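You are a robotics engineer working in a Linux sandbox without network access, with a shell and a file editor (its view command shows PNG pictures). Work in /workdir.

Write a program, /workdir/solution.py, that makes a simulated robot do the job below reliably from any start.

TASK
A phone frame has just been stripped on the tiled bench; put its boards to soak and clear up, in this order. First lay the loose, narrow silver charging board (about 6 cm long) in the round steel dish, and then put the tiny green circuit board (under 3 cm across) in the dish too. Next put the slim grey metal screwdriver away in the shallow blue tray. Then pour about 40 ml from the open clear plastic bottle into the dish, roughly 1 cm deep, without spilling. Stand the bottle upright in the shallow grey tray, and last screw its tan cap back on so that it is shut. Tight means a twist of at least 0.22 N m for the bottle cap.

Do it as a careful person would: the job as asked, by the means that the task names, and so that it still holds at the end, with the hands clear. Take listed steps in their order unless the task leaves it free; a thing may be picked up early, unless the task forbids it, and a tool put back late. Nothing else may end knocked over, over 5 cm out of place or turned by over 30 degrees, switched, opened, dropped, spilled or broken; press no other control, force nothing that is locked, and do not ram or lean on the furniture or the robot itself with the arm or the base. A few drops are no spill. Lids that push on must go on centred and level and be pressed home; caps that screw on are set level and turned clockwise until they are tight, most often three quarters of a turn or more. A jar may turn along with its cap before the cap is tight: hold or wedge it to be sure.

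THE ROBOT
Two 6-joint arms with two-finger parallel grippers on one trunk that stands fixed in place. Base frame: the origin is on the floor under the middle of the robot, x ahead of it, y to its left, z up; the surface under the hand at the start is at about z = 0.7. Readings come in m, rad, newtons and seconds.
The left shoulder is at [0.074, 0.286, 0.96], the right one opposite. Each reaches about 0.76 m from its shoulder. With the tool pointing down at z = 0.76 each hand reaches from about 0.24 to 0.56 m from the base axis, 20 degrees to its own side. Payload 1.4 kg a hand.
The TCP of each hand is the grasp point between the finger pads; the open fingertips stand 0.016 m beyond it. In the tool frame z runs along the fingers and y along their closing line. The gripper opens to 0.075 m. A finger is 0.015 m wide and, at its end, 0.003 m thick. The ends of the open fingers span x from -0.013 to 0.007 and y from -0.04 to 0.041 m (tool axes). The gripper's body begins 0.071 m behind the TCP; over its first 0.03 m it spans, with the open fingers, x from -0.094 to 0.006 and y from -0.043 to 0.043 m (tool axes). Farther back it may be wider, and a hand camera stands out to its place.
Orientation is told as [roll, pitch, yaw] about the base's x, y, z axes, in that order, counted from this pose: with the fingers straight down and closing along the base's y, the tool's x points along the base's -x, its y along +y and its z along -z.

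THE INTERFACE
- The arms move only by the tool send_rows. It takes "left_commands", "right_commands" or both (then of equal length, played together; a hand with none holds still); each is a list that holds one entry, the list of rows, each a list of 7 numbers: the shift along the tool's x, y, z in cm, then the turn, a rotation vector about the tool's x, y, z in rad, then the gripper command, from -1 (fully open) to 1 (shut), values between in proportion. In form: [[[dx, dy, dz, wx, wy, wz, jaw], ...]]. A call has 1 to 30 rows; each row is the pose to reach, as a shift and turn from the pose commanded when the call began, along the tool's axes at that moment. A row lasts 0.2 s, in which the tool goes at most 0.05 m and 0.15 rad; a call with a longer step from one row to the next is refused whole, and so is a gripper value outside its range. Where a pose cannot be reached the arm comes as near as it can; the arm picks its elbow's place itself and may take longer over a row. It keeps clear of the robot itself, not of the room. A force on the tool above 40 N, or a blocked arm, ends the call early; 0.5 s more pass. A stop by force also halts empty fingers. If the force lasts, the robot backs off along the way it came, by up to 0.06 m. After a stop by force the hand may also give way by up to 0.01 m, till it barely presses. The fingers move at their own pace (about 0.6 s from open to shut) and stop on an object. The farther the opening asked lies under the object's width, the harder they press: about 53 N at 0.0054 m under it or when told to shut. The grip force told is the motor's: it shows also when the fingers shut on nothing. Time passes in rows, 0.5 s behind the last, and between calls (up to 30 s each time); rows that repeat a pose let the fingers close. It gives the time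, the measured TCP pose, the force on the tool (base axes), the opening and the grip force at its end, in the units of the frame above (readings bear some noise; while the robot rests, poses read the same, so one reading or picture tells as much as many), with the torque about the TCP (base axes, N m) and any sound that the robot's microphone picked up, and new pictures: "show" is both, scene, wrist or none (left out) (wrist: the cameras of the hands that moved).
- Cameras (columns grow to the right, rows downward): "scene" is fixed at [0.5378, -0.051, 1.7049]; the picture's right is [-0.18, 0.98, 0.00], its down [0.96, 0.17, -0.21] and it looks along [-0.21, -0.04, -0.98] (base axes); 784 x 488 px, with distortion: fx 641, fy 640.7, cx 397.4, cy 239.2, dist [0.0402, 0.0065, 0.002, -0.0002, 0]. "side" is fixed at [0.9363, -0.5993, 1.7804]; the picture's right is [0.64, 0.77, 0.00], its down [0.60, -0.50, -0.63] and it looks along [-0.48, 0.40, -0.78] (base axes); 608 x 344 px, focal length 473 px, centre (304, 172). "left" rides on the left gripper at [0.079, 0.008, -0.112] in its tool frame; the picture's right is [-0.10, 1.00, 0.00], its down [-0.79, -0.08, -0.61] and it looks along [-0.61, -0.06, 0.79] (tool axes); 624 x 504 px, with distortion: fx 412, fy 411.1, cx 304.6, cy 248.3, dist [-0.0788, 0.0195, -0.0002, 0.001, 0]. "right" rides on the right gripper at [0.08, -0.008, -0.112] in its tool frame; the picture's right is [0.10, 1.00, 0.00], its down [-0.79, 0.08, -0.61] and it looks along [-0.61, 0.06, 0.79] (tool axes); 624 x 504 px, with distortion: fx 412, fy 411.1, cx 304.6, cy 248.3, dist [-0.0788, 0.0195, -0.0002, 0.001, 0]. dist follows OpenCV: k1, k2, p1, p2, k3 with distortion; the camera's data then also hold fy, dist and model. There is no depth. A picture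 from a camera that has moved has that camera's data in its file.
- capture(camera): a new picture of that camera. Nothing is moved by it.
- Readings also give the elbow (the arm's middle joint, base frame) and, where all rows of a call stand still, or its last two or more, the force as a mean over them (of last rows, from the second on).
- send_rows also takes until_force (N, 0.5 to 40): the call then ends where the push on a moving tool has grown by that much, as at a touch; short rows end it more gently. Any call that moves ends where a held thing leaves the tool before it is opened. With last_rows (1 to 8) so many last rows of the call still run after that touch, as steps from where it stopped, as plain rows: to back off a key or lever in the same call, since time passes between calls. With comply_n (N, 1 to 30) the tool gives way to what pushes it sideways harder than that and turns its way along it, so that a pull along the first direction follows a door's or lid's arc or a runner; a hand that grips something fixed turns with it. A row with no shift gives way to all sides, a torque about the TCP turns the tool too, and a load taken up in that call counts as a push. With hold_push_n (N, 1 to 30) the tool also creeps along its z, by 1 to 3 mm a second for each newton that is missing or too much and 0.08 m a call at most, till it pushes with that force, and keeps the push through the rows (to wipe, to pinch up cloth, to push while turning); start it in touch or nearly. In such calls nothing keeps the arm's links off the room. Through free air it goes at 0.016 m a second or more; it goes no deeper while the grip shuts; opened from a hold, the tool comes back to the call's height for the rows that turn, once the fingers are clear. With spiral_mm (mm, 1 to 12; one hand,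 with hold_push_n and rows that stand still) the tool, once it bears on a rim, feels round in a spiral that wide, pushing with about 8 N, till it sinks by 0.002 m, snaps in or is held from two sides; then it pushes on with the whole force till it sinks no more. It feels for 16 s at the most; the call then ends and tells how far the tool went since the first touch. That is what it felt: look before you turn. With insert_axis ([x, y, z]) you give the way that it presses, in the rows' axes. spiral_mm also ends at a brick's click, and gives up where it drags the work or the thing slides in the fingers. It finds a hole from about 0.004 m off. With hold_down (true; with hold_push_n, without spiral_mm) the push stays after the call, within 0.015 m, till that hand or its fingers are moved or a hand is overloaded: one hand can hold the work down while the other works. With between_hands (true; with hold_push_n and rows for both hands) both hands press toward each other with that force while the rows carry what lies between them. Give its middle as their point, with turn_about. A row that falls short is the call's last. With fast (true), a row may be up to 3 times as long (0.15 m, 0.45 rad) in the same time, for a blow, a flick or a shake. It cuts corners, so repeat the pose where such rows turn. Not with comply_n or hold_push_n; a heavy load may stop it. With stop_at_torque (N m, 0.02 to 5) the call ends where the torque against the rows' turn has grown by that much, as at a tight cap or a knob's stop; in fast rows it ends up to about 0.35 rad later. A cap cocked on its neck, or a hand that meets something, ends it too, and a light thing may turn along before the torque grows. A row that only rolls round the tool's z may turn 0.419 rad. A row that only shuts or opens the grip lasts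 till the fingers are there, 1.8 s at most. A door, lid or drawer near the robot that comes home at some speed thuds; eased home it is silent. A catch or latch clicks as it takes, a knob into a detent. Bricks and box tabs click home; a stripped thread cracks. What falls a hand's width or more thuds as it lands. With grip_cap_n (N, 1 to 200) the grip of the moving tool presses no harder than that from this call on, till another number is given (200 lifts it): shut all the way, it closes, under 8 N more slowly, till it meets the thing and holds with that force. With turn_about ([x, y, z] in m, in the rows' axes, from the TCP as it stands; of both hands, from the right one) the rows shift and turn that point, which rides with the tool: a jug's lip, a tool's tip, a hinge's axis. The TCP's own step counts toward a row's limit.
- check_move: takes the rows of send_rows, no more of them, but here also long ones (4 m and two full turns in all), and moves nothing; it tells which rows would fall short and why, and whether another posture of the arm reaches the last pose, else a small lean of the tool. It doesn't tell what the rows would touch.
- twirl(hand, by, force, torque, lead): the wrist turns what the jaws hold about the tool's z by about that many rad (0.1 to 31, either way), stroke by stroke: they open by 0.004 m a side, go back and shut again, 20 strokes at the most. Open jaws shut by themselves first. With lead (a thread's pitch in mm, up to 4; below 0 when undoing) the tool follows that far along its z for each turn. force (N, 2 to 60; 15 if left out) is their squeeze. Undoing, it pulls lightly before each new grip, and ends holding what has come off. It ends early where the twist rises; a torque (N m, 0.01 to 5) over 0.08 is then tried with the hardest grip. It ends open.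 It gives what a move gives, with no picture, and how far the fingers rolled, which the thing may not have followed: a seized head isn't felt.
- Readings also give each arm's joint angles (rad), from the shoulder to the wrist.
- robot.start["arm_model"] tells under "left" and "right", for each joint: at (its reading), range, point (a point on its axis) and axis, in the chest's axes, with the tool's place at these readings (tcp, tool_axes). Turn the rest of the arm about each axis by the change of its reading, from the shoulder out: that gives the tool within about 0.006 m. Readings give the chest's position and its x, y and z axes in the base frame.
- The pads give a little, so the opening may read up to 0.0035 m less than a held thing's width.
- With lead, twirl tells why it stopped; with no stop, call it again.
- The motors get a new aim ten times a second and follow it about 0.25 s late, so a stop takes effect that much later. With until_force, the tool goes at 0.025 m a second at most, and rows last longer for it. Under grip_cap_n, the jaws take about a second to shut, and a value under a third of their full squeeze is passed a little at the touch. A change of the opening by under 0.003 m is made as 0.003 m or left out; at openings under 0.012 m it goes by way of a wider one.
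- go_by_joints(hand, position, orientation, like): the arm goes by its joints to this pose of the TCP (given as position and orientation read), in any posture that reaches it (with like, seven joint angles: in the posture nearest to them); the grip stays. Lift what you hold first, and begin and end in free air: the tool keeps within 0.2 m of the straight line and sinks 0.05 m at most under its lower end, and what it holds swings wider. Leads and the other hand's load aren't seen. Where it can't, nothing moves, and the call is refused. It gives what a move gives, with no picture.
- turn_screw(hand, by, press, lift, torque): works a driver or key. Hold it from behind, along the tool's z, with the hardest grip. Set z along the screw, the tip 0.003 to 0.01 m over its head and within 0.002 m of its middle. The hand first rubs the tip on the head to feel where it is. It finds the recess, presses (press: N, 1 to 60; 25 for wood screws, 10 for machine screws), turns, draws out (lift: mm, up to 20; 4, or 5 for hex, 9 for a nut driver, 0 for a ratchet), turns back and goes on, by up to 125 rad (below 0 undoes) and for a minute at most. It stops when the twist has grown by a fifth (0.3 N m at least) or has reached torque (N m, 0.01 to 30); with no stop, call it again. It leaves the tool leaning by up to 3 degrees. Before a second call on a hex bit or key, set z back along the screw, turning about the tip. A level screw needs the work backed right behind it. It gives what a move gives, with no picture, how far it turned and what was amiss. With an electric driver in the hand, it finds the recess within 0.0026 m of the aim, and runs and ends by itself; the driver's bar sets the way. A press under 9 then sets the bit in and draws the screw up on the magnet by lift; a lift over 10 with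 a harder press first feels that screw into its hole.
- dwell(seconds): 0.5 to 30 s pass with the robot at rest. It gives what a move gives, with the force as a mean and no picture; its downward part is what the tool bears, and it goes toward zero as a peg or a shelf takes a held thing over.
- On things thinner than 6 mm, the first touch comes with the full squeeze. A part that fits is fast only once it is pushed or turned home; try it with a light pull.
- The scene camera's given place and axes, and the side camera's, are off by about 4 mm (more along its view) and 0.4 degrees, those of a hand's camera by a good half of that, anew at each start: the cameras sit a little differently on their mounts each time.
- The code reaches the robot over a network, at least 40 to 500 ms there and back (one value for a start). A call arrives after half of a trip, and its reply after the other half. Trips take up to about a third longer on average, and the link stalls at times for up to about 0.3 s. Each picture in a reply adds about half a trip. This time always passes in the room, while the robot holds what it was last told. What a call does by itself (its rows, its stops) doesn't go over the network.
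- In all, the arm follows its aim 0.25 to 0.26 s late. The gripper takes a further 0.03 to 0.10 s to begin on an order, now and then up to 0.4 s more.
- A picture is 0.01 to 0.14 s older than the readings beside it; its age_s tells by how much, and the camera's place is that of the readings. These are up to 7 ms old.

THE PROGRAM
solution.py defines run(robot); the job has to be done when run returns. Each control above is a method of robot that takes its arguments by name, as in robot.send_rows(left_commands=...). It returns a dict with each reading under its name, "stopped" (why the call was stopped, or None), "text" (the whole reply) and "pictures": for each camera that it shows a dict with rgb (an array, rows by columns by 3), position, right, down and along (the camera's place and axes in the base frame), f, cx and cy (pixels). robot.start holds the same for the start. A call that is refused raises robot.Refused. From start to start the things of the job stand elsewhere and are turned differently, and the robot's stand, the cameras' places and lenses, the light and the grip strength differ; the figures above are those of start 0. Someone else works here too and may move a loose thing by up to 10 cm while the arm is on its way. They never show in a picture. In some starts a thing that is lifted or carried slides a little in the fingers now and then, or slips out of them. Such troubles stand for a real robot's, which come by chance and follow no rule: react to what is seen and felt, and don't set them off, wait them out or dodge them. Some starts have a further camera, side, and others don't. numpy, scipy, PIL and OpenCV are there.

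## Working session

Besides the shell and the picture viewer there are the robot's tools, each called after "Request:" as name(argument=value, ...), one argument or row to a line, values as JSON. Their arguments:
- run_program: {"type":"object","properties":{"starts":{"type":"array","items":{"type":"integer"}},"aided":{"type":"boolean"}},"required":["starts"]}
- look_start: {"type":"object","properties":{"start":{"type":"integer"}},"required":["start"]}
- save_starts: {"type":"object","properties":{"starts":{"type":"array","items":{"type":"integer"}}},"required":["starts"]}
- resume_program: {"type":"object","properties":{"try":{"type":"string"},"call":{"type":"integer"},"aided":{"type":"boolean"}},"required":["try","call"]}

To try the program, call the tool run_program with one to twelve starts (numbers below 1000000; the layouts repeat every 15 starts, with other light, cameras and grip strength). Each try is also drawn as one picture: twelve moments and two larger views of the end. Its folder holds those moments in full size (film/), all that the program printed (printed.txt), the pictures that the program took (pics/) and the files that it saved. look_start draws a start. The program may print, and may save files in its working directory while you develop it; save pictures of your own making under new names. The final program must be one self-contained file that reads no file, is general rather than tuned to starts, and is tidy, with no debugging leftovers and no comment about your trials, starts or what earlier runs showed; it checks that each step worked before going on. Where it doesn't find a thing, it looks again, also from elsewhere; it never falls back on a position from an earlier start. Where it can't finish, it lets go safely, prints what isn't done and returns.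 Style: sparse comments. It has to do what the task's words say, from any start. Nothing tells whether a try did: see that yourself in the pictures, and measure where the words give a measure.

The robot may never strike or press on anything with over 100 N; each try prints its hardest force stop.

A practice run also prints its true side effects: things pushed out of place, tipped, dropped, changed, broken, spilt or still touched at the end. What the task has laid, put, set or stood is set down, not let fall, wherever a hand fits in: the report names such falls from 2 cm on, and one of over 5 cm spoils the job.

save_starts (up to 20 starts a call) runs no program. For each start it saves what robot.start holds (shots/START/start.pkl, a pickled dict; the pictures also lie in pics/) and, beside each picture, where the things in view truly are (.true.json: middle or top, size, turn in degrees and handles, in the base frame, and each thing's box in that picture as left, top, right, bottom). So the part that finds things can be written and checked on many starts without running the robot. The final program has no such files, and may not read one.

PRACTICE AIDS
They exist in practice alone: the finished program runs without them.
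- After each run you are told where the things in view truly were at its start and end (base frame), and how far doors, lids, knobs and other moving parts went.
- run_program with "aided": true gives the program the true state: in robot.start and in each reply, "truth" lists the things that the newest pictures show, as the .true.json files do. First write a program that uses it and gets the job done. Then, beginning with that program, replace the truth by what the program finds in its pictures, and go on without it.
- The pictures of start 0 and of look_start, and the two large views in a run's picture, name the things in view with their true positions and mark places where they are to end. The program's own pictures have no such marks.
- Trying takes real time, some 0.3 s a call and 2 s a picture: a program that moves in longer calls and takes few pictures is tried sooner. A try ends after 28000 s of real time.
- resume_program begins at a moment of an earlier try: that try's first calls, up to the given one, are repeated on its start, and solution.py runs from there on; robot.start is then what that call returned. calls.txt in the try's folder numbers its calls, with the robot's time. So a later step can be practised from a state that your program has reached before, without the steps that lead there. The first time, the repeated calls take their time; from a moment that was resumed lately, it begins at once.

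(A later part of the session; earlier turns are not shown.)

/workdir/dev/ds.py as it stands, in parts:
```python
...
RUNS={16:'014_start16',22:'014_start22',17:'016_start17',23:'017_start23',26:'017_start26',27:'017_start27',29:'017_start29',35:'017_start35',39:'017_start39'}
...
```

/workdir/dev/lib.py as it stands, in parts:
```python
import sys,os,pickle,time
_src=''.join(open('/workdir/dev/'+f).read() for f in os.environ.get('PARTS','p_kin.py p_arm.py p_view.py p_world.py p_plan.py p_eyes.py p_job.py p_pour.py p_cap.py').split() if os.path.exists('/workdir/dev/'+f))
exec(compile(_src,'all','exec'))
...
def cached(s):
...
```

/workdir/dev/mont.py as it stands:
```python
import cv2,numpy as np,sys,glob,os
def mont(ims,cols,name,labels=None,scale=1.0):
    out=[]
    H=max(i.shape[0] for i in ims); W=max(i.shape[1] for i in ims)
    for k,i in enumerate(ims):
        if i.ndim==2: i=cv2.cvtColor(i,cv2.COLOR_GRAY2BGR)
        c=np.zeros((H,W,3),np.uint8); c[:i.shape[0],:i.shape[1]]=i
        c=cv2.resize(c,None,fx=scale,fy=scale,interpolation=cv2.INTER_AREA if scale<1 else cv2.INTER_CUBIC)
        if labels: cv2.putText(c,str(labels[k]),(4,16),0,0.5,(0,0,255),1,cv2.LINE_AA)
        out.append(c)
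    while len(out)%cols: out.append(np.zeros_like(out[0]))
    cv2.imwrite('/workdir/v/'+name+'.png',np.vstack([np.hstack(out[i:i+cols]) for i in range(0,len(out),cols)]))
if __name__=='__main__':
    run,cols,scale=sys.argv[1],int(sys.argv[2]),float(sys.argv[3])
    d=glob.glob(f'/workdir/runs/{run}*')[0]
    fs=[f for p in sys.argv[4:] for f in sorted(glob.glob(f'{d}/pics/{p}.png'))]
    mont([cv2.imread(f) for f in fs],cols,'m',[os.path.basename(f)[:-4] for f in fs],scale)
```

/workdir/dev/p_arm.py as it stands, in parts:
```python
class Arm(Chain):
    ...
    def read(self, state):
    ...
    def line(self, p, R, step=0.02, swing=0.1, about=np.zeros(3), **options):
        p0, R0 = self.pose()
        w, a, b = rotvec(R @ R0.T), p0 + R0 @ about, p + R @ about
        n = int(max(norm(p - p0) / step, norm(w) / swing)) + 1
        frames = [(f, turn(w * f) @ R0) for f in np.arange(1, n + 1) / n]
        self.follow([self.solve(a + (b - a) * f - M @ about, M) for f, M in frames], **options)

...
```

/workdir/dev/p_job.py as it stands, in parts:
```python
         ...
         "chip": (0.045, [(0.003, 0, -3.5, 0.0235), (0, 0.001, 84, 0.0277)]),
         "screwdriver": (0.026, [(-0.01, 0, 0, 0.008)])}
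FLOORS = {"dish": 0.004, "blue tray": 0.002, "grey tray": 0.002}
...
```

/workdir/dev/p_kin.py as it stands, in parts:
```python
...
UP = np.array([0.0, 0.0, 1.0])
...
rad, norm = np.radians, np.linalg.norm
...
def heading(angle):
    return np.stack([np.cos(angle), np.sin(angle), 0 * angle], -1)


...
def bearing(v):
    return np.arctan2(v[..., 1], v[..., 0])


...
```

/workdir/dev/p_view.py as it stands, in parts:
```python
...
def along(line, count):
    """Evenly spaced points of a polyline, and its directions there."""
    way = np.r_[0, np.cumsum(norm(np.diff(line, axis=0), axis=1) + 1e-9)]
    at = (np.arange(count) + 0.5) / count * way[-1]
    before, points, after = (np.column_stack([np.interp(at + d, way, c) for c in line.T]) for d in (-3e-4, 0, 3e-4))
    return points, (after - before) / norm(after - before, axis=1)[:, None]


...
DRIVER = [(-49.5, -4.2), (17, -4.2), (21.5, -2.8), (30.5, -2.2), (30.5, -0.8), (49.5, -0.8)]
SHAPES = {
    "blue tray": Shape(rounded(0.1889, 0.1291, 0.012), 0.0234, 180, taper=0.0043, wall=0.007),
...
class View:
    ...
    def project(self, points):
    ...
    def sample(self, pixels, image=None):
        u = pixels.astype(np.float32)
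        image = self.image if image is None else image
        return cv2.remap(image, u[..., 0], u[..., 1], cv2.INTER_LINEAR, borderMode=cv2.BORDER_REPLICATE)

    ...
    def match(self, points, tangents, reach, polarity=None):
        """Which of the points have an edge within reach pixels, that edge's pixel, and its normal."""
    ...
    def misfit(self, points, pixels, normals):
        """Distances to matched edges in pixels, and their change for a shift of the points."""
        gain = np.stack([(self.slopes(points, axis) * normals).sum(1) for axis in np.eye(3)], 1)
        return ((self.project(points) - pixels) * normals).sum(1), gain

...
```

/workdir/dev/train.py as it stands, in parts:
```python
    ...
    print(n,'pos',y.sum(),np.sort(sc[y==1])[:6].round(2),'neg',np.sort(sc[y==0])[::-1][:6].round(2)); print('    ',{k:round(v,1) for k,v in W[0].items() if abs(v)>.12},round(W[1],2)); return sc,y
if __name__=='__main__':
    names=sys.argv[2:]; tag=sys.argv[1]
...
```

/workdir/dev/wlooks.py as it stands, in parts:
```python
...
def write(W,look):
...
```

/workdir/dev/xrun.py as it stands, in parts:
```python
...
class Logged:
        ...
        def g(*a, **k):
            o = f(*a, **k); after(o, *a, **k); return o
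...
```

Request:
run_program(
  starts=[0],
  aided=true,
)

```text
start 0: the program ran to its end; ended at 234 s after 103 calls; force stops 0; side effects: none; picture: runs/019_start0/film.png
truly, at the start (base frame, m): charging board middle [0.334, 0.073, 0.702], turned 14.0 degrees; dish top [0.529, -0.134, 0.704], turned 172.0 degrees; small circuit board middle [0.327, 0.174, 0.701], turned -60.0 degrees; steel alcohol dish middle [0.529, -0.134, 0.716], turned 172.0 degrees; grey precision screwdriver middle [0.443, 0.214, 0.704], turned 33.0 degrees; board tray top [0.505, 0.061, 0.702], turned 6.0 degrees; alcohol bottle middle [0.611, -0.286, 0.778], turned 104.0 degrees; scrap tray top [0.363, -0.298, 0.702], turned -175.0 degrees; bottle cap middle [0.39, -0.06, 0.711], turned -90.0 degrees; grey scrap tray middle [0.363, -0.298, 0.712], turned -175.0 degrees; blue board tray middle [0.505, 0.061, 0.712], turned 6.0 degrees
truly, at the end (base frame, m): charging board middle [0.529, -0.136, 0.706], turned 20.0 degrees; dish top [0.529, -0.134, 0.704], turned 172.0 degrees; small circuit board middle [0.529, -0.134, 0.708], turned -97.0 degrees; steel alcohol dish middle [0.529, -0.134, 0.716], turned 172.0 degrees; grey precision screwdriver middle [0.511, 0.067, 0.706], turned 30.0 degrees; board tray top [0.505, 0.061, 0.702], turned 6.0 degrees; alcohol bottle middle [0.611, -0.286, 0.778], turned 104.0 degrees; scrap tray top [0.363, -0.298, 0.702], turned -175.0 degrees; grey scrap tray middle [0.363, -0.298, 0.712], turned -175.0 degrees; empty red can middle [0.616, 0.354, 0.768], turned -132.0 degrees
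truly, parts that move: foil tape tail turns from 0 (shut) to 100 (open) degrees: -0.2 at the start, -0.2 to -0.2 on the way, -0.2 at the end; foil tape tail turns from 0 (shut) to 100 (open) degrees: 0.2 at the start, 0.2 to 0.2 on the way, 0.2 at the end; near board catch slides from 0 (shut) to 1 (open) mm: -0 at the start, -0 to -0 on the way, -0 at the end; far board catch slides from 0 (shut) to 1 (open) mm: -0 at the start, -0 to -0 on the way, -0 at the end; foil tape tail turns from 0 (shut) to 100 (open) degrees: -0.2 at the start, -0.2 to -0.2 on the way, -0.2 at the end
[3 7s] survey ['grey tray err [-10.2  -7.9] 0.0', 'can MISSING', 'bottle err [-9. -8.] ', 'charger err [-9.5 -8.5] -0.0', 'screwdriver err [-9.  -8.5] 3.0']
[38 106s] calib left [-0.1 -0.1 -0.2  1.4 -0.6 -1.2] [0.   0.03 0.06 0.5  0.98 0.02] [-0.02  0.02  0.1 ]
[38 106s] calib right [-0.3 -0.2 -0.3  1.2 -1.2 -2.8] [ 0.    0.02  0.05  0.45 -0.03 -0.02] [-0.05  0.02  0.05]
[38 106s] ['blue err [-2.5 -1.6] 0.0', 'grey err [-4.2 -2.1] -0.0', 'phon err [-2.8 -2.5] -0.0', 'dish err [-2.9 -2.2] ']
[40 110s] survey ['can MISSING']
[42 117s] look right charger err [-4.4  1.9] -0.0
[47 128s] picked charger w 0.0152 lean 4.0
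[50 133s] look right dish err [-3.  -1.4] 
[60 147s] put True [('charger', [0.529, -0.136, 0.706], 0), ('chip', [0.327, 0.174, 0.701], 0), ('screwdriver', [0.443, 0.214, 0.704], 0), ('dish', [0.529, -0.134, 0.716], 0)]
[62 152s] survey ['can MISSING']
[64 160s] look right chip err [-6.3  1.6] -0.0
[68 170s] picked chip w 0.0219 lean 20.0
[71 176s] look right dish err [-2.3 -0.8] 
[78 186s] put True [('charger', [0.529, -0.136, 0.706], 0), ('chip', [0.529, -0.134, 0.708], 15), ('screwdriver', [0.443, 0.214, 0.704], 0), ('dish', [0.529, -0.134, 0.716], 0)]
[80 191s] survey ['can MISSING']
[82 196s] look left screwdriver err [-3.   1.6] -179.0
[84 199s] look left screwdriver err [-6.6 -4.9] -178.0
[88 209s] picked screwdriver w 0.007 lean 7.0
[91 212s] look left blue tray err [-3.1 -2.4] 0.0
[101 228s] put True [('charger', [0.529, -0.136, 0.706], 0), ('chip', [0.529, -0.134, 0.708], 15), ('screwdriver', [0.511, 0.067, 0.706], 18), ('blue tray', [0.505, 0.061, 0.712], 0)]
[103 233s] survey ['can MISSING']
```

```bash
cd /workdir/dev; ls /workdir/runs/019_start0 /workdir/runs/019_start0/pics | tr '\n' ' ' | sed 's/[0-9]*_[a-z]*\.json//g; s/[0-9]*_[a-z]*\.true\.json//g'; python3 mont.py 019 4 0.55 '0[4-9]?_right' '0[89]?_left' '1??_left'
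```

```text
/workdir/runs/019_start0: calls.pkl calls.txt film film.png pics printed.txt solution.py views.pkl  /workdir/runs/019_start0/pics:  000_left.png  000_right.png  000_scene.png  000_side.png  004_scene.png  007_left.png  010_left.png  014_left.png  016_left.png  020_left.png  023_left.png  025_left.png  028_left.png  032_right.png  035_right.png  038_right.png  040_right.png  043_right.png  045_right.png  048_right.png  050_right.png  053_scene.png  056_right.png  063_right.png  066_right.png  077_right.png  080_scene.png  082_right.png  088_right.png  091_right.png  099_right.png  101_scene.png  103_left.png  105_left.png  111_left.png  114_left.png  125_left.png  127_scene.png 
```

View /workdir/v/m.png

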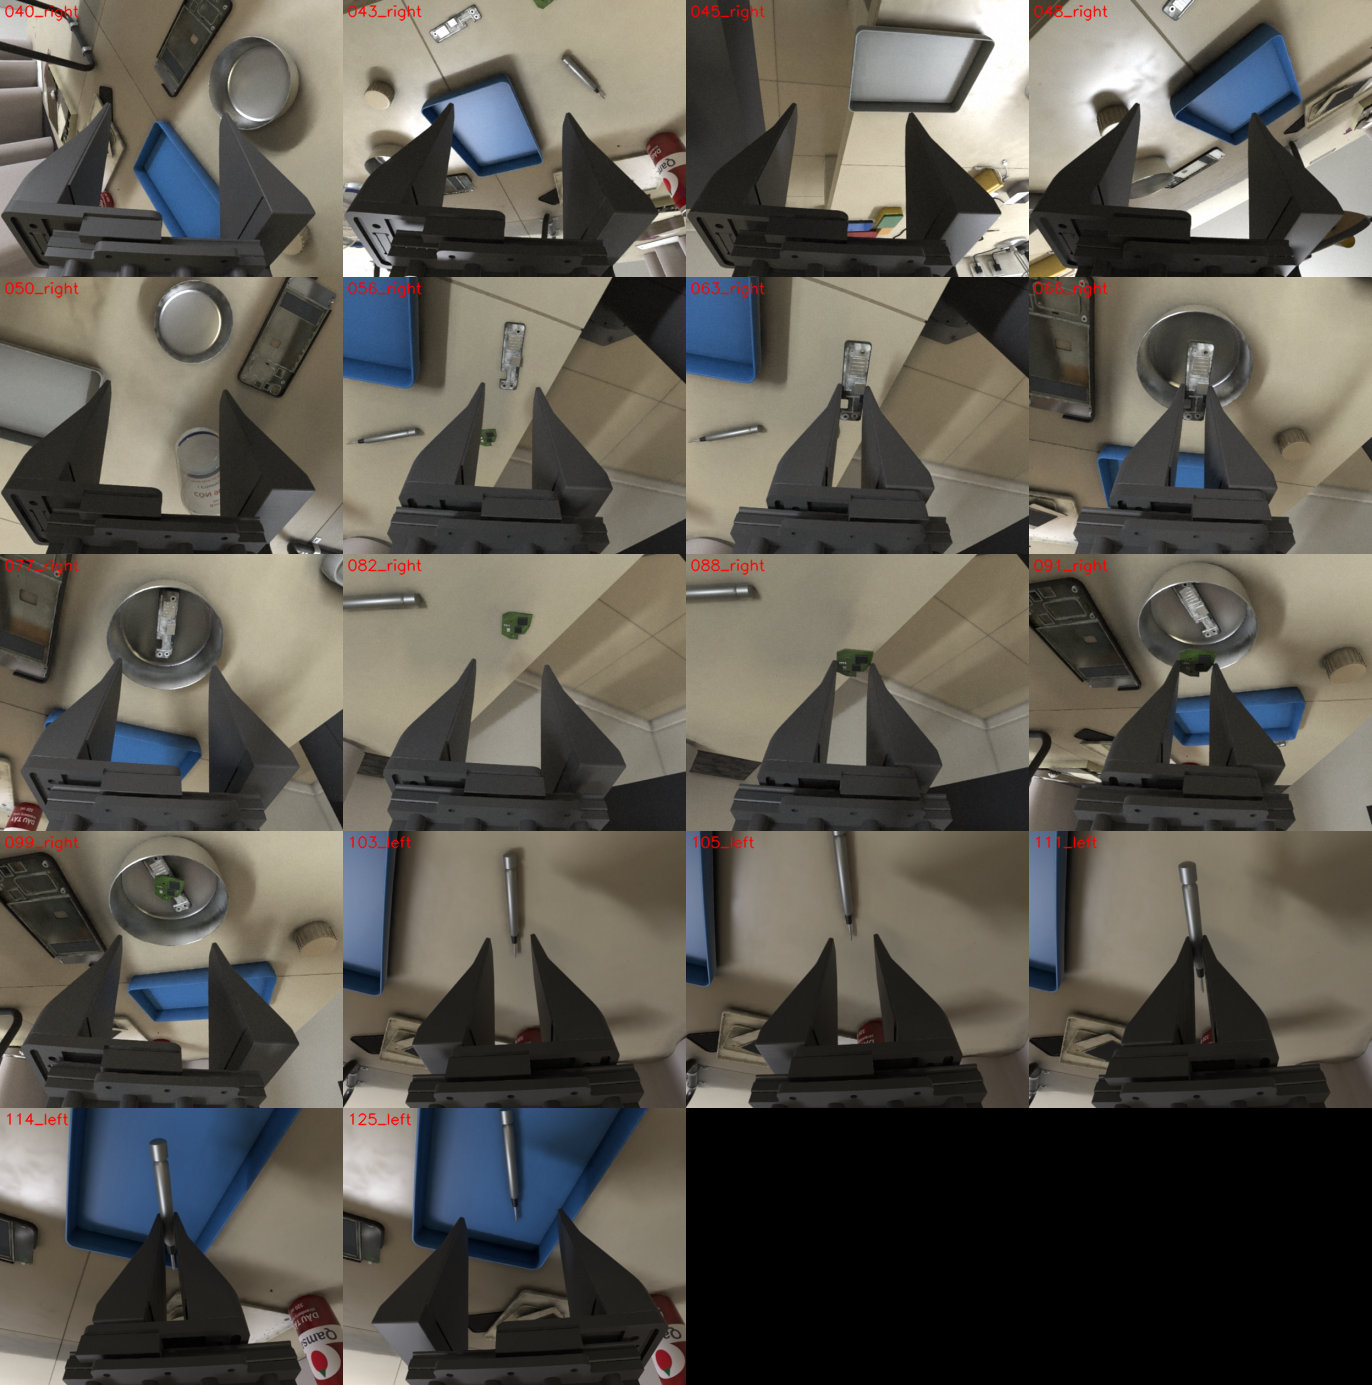

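```bash
cd /workdir/dev; sed -i 's/(0.026, \[(-0.01, 0, 0, 0.008)\])/(0.028, [(-0.002, 0, 0, 0.008)])/' p_job.py; ls /workdir/runs/007*/pics/*.png | xargs -n1 basename | tr '\n' ' '; python3 - <<'E'
from lib import *
ims=[];lab=[]
for s in list(RUNS)[:9]:
    T,arms,V=cached(s)
    for k in ('rbottle1',):
        ims.append(V[k].rgb[:380,120:500,::-1].copy()); lab.append(f'{s}{k}')
for s in list(RUNS)[:3]:
    T,arms,V=cached(s); ims.append(V['rbottle2'].rgb[:380,120:500,::-1].copy()); lab.append(f'{s} 2')
mont(ims,4,'m',lab,.9)
E
```

```text
000_left.png 000_right.png 000_scene.png 000_side.png 010_right.png 011_scene.png 014_right.png 017_right.png 019_side.png 023_side.png 026_left.png 027_right.png 029_right.png 032_left.png 033_right.png 035_right.png 038_left.png 039_right.png 041_right.png 044_left.png 045_right.png 047_right.png 049_left.png 051_right.png 053_right.png 055_left.png 056_right.png 059_right.png 061_left.png 062_right.png 065_right.png 067_left.png 068_right.png 070_right.png 073_left.png 074_right.png 076_right.png 079_left.png 080_right.png 082_right.png 084_right.png 085_scene.png 086_side.png 088_right.png 091_right.png 095_left.png 096_scene.png 098_side.png 100_side.png 
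```

View /workdir/v/m.png

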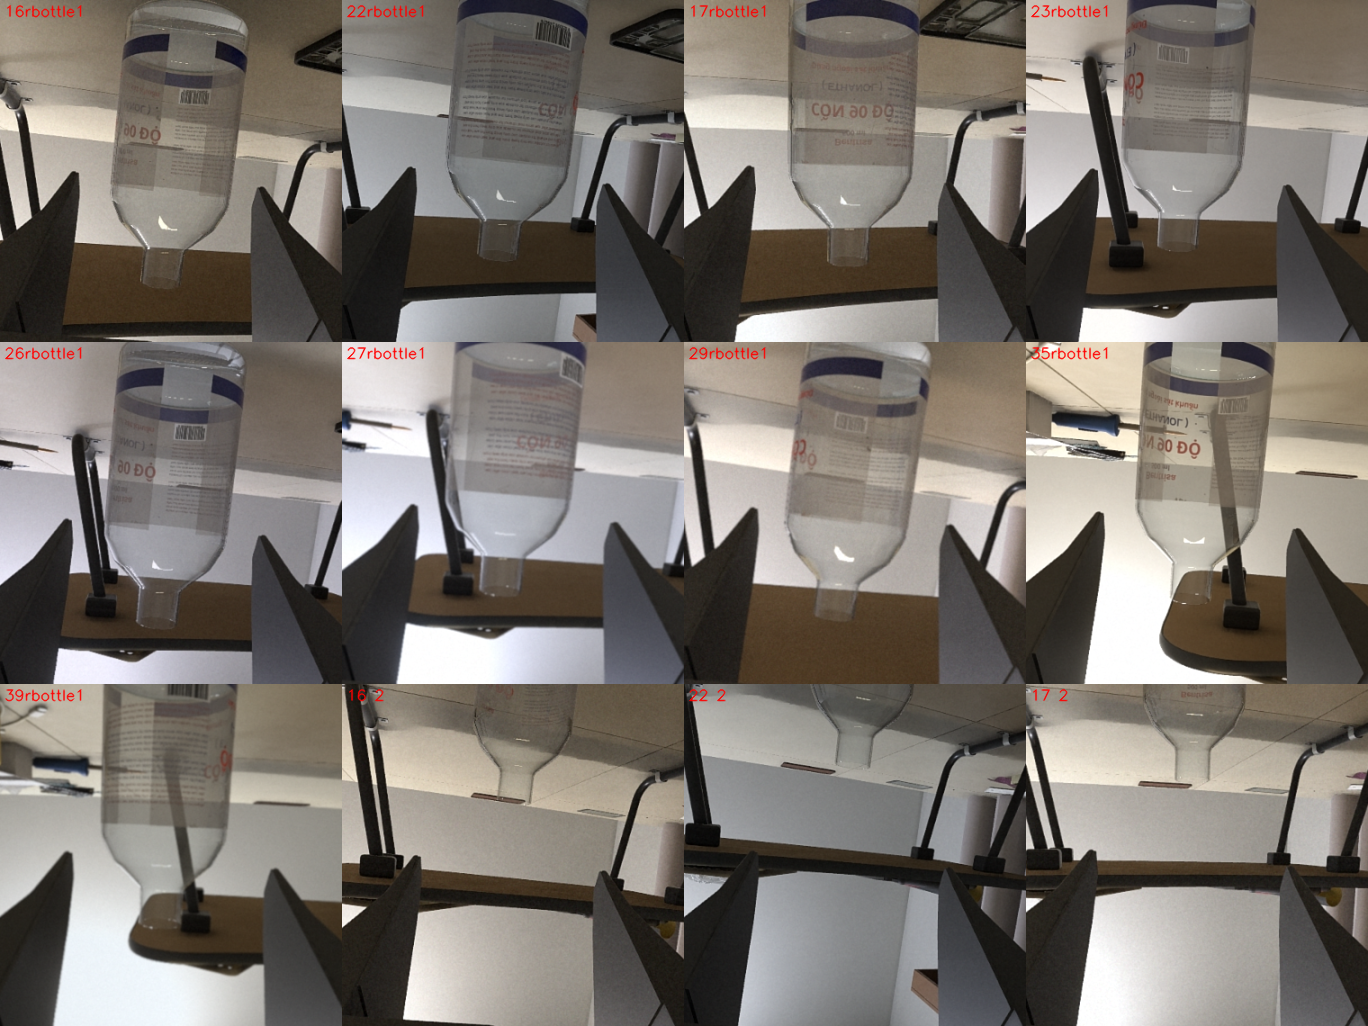

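```bash
cd /workdir/dev; python3 - <<'E'
import cv2
from mont import mont
fs=['017','029','035','041','047','053','059','065','070','076','082','091']
ims=[cv2.imread(f'/workdir/runs/007_start0/pics/{f}_right.png')[:400,60:560] for f in fs]
mont(ims,3,'m',fs,.95)
E
```

```text
(no output)
```

View /workdir/v/m.png

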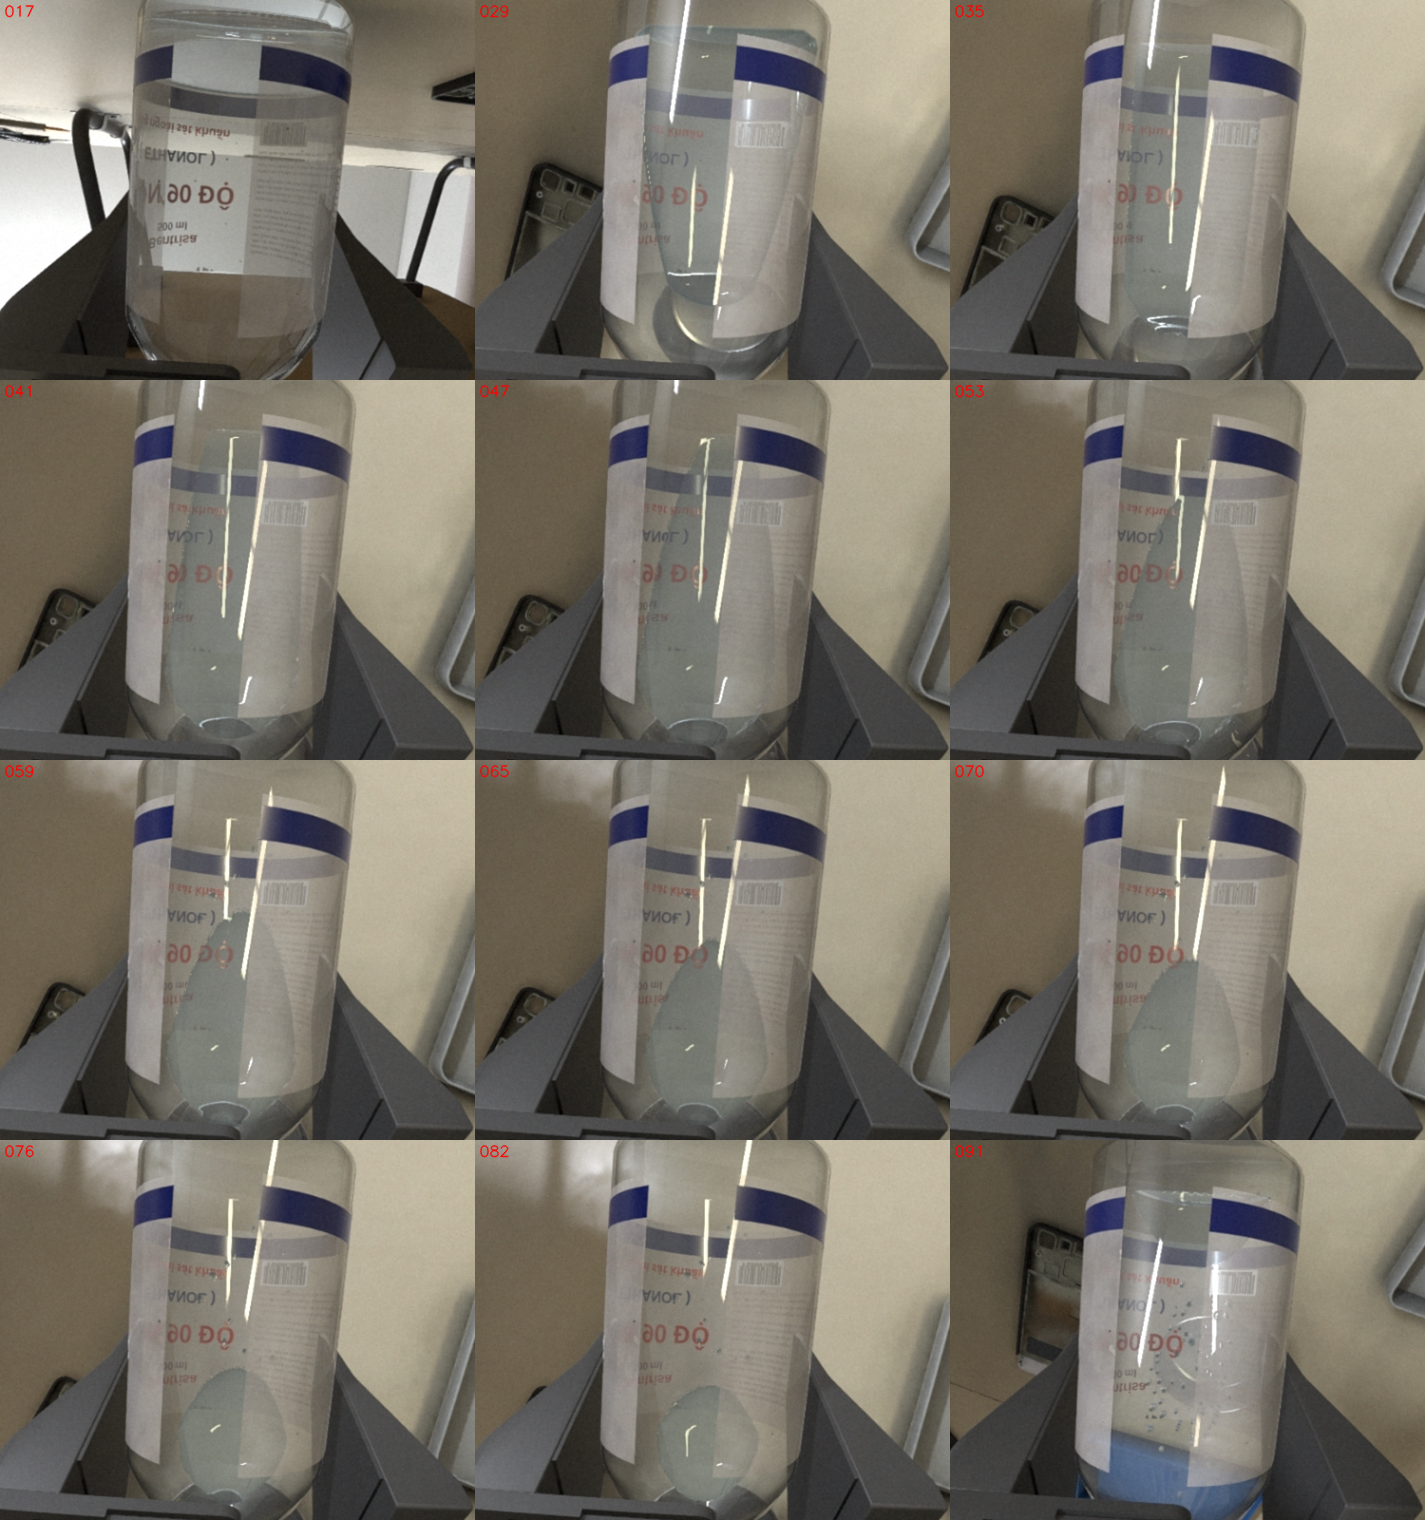

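```bash
cd /workdir/dev; python3 - <<'E'
import cv2
from mont import mont
fs=['038','044','049','055','061','067','073','079','095']
ims=[cv2.imread(f'/workdir/runs/007_start0/pics/{f}_left.png')[10:210,205:405] for f in fs]
mont(ims,3,'m',fs,2.2)
E
```

```text
(no output)
```

View /workdir/v/m.png

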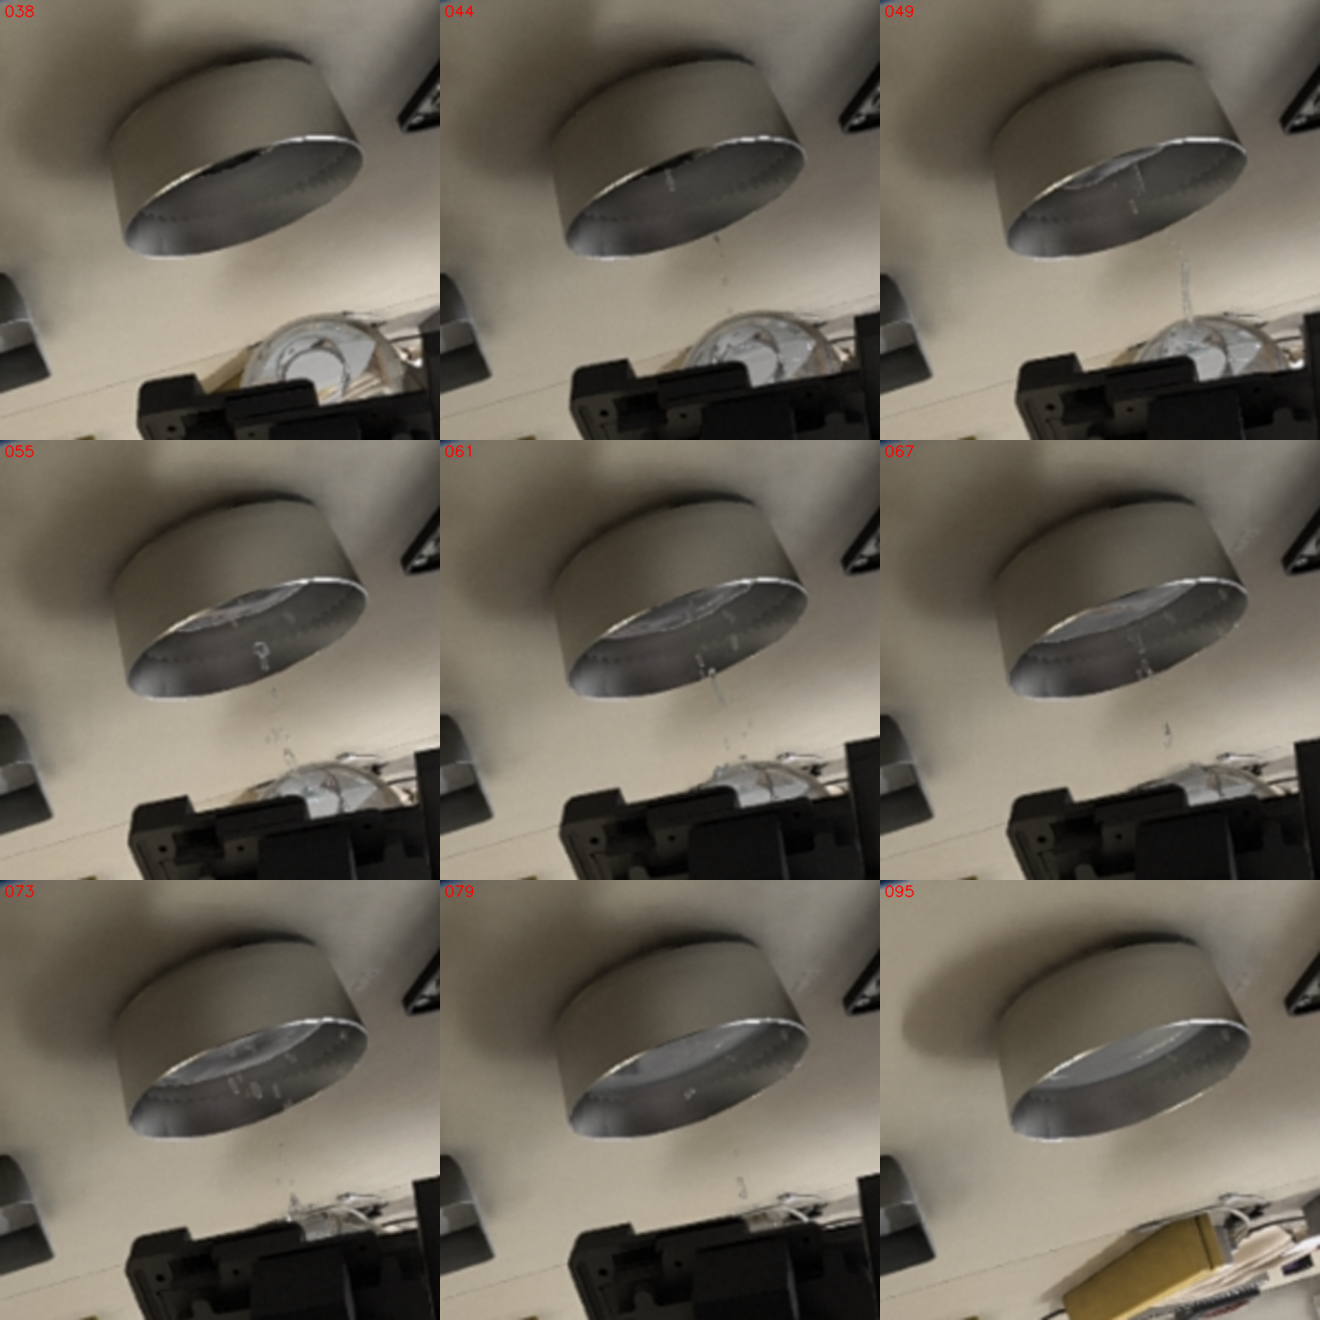

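```bash
cd /workdir/dev; python3 - <<'E'
s=open('p_view.py').read()
s=s.replace('''SHAPES = {''','''BOTTLE = np.array([(35.5, 6), (35.5, 108), (33.5, 114), (15, 132), (13.5, 135), (13.5, 156)]) / 1000
SHAPES = {''')
open('p_view.py','w').write(s)
E
cat > t15.py <<'E'
from lib import *
def flank(eye,prof,count=60):
    pts,way=along(np.c_[prof,0*prof[:,0]],count); r,z=pts.T[:2]; nr,nz=way[:,1],-way[:,0]
    cos=(r*nr+(z-eye[2])*nz)/(nr*np.hypot(*eye[:2])); ok=abs(cos)<.8; P=[];T=[]
    for side in (-1,1):
        out=heading(bearing(eye)+side*np.arccos(cos[ok])); P.append(out*r[ok,None]+UP*z[ok,None]); T.append(out*way[ok,:1]+UP*way[ok,1:2])
    return np.vstack(P),np.vstack(T)
if __name__=='__main__':
  ims=[]
  for s in (16,22,23,26):
    T,arms,V=cached(s); v=V['rbottle1']; b=np.r_[T['bottle'][:2],.7]
    for reach in (25,15,8,4,3):
        P,Tn=flank(v.t-b,BOTTLE[:2],40); good,px,nm=v.match(P+b,Tn,reach); miss,g=v.misfit(P[good]+b,px,nm); w=1/np.hypot(miss,reach/5)
        A=np.vstack([g[:,:2]*w[:,None],np.eye(2)*100]); b[:2]-=np.linalg.lstsq(A,np.r_[miss*w,0,0],rcond=None)[0]
    print(s,(b[:2]-T['bottle'][:2])*1e3,np.mean(abs(miss)<1),norm(v.t-b))
    side=np.cross(UP,b-v.t); side/=norm(side); x,z=np.meshgrid(np.arange(-.042,.042,.00025),np.arange(.17,-.01,-.00025))
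    im=v.sample(v.project(b+x[...,None]*side+z[...,None]*UP),v.rgb[...,::-1].copy())
    for zz in range(0,170,10): cv2.line(im,(0,int((170-zz)*4)),(10,int((170-zz)*4)),(0,0,255)); cv2.putText(im,str(zz),(12,int((170-zz)*4)+4),0,.35,(0,0,255))
    for r,zz in along(np.c_[BOTTLE,0*BOTTLE[:,0]],50)[0][:,:2]: cv2.circle(im,(int((r*1.015+.042)*4000),int((.17-zz)*4000)),1,(0,255,0),-1)
    ims.append(im)
  mont(ims,4,'m')
E
python3 t15.py
```

```text
16 [-1.7138 -1.8099] 0.85 0.24034561441122793
22 [-7.1701 -3.4704] 0.9166666666666666 0.23854983289725773
23 [-2.2092 -4.6714] 0.9285714285714286 0.24124961550907378
26 [-1.2321  0.0552] 0.9367088607594937 0.2337320923988067
```

View /workdir/v/m.png

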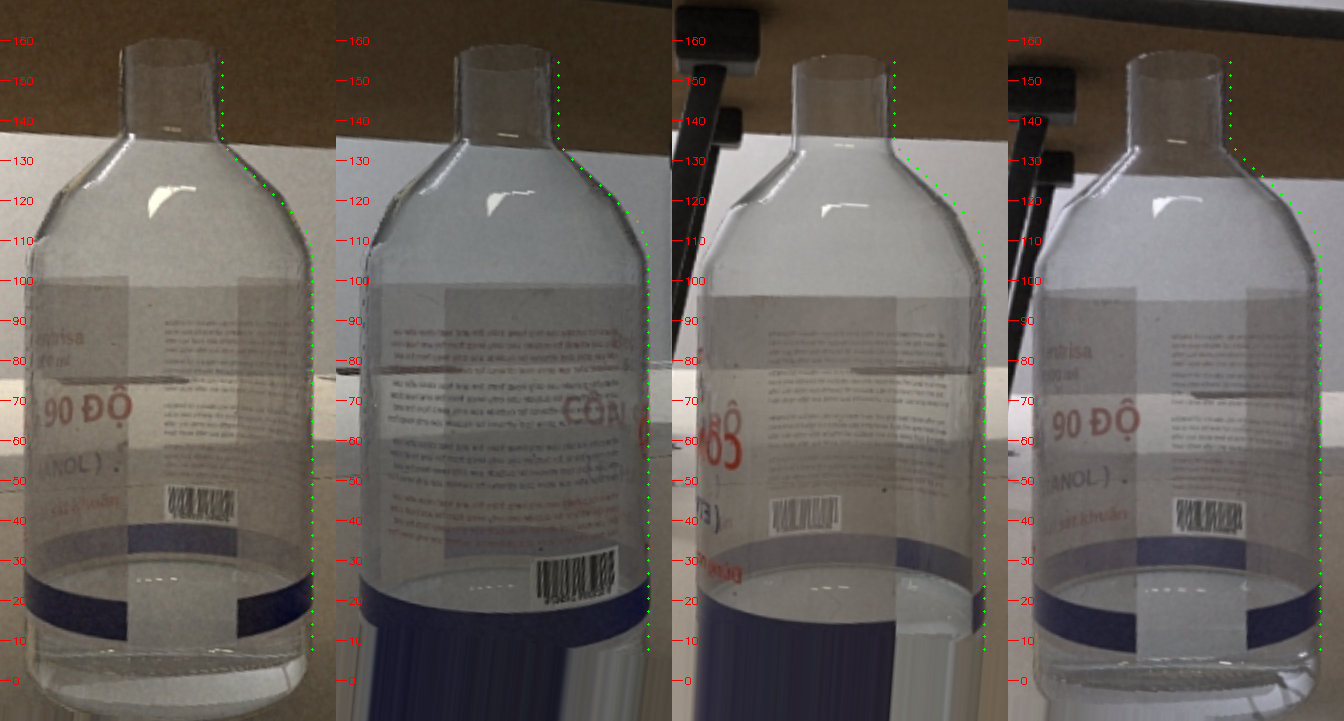

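```bash
cd /workdir/dev; cat x6.py; grep -l spiral /workdir/runs/*/solution.py; for r in 008 009 010 011; do echo == $r; grep -h -i "spiral\|sank\|felt\|\[call" /workdir/runs/$r*/printed.txt | cut -c1-330 | head -5; done
```

```text
def joints(a, p, R, step=.09):
    q = a.solve(p, R); n = int(abs(q - a.q).max() / step * 1.6) + 2
    return a.follow(list(np.linspace(a.q, q, n)[1:]))
def tr(r, cam='side'):
    o = r.capture(camera=cam)
    for t in o['truth']:
        if 'bottle' in t['name'] or t['name'] == 'grey scrap tray': print('    ', {k: v for k, v in t.items() if k not in ('size',)})
def main(r):
    L, A = Arm(r, 'left'), Arm(r, 'right')
    L.offset = rad([-0.45, 0.87, -0.77, 1.15, 0.12, -1.26]); A.offset = rad([-0.49, 0.52, -0.01, 0.64, -0.71, -3.14])
    p, R = A.pose()
    A.line(p + [-.02, 0, .06], R, step=.008)
    A.line(p + [-.04, 0, .16], tool_axes(0, rad(40)), step=.015)
    joints(L, np.array([.16, .473, 1.]), tool_axes(rad(60)))
    tr(r); tr(r, 'scene')
    c = r.c('cap'); R = tool_axes(rad(35))
    joints(A, c + UP * .2, R); A.line(c + UP * .05, R); A.grip(.05); A.settle(c + UP * .05, R); tr(r, 'right'); c = r.c('cap')
    p = c * [1, 1, 0] + UP * .721 - R @ [.002, 0, 0]
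    A.line(p, R, step=.006); rep(A, 'at', p, R); A.grip(0, grip_cap_n=30); rep(A, 'shut', p, R); tr(r, 'right')
    A.line(p + UP * .19, R); b = r.c('bottle'); R = tool_axes(rad(60))
    p = b * [1, 1, 0] + UP * (.858 + .021) - R @ [.002, 0, 0]
    A.line(p + UP * .03, R); A.line(p + UP * .01, R, step=.005); A.settle(p + UP * .01, R); rep(A, 'over', p + UP * .01, R); tr(r, 'right')
    for dz in (.0, -.005, -.01, -.015, -.02):
        A.line(p + UP * dz, R, step=.003); rep(A, 'down %g' % dz, p + UP * dz, R); tr(r, 'right')
    for k in range(6):
        rows = [[0, 0, 0, 0, 0, .1 * (i + 1), 1] for i in range(4)]
        o = A.send(rows + rows[-1:] * 2, hold_push_n=10 if k < 3 else 20, stop_at_torque=.4); rep(A, 'turn'); print(A.q, o['text'].split('\n')[-1]); tr(r, 'right')
/workdir/runs/009_start0/solution.py
== 008
== 009
  [call 4 send_rows] None ['the right tool went since the first touch: [-0.0002, 0.0001, -0.0003]']
spiral p [ 0.4109 -0.2934  0.8784] err [-1.1  0.4 -1.7] [-1.3 -1.3 -0.2] w 0.0319 26.2 F [-1.5 -0.3 10.2] M [ 0.18  0.11 -0.05] t 183.2
  [call 6 twirl] None ['heard: thud, thud', 'fingers rolled: 1.501', 'strokes: 2']
  [call 8 twirl] the grip shut on nothing ['fingers rolled: 1.082', 'strokes: 3', 'stopped: the grip shut on nothing']
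  [call 10 twirl] the jaws are shut, and hold nothing ['fingers rolled: 0.0', 'strokes: 0', 'stopped: the jaws are shut, and hold nothing']
== 010
== 011
```

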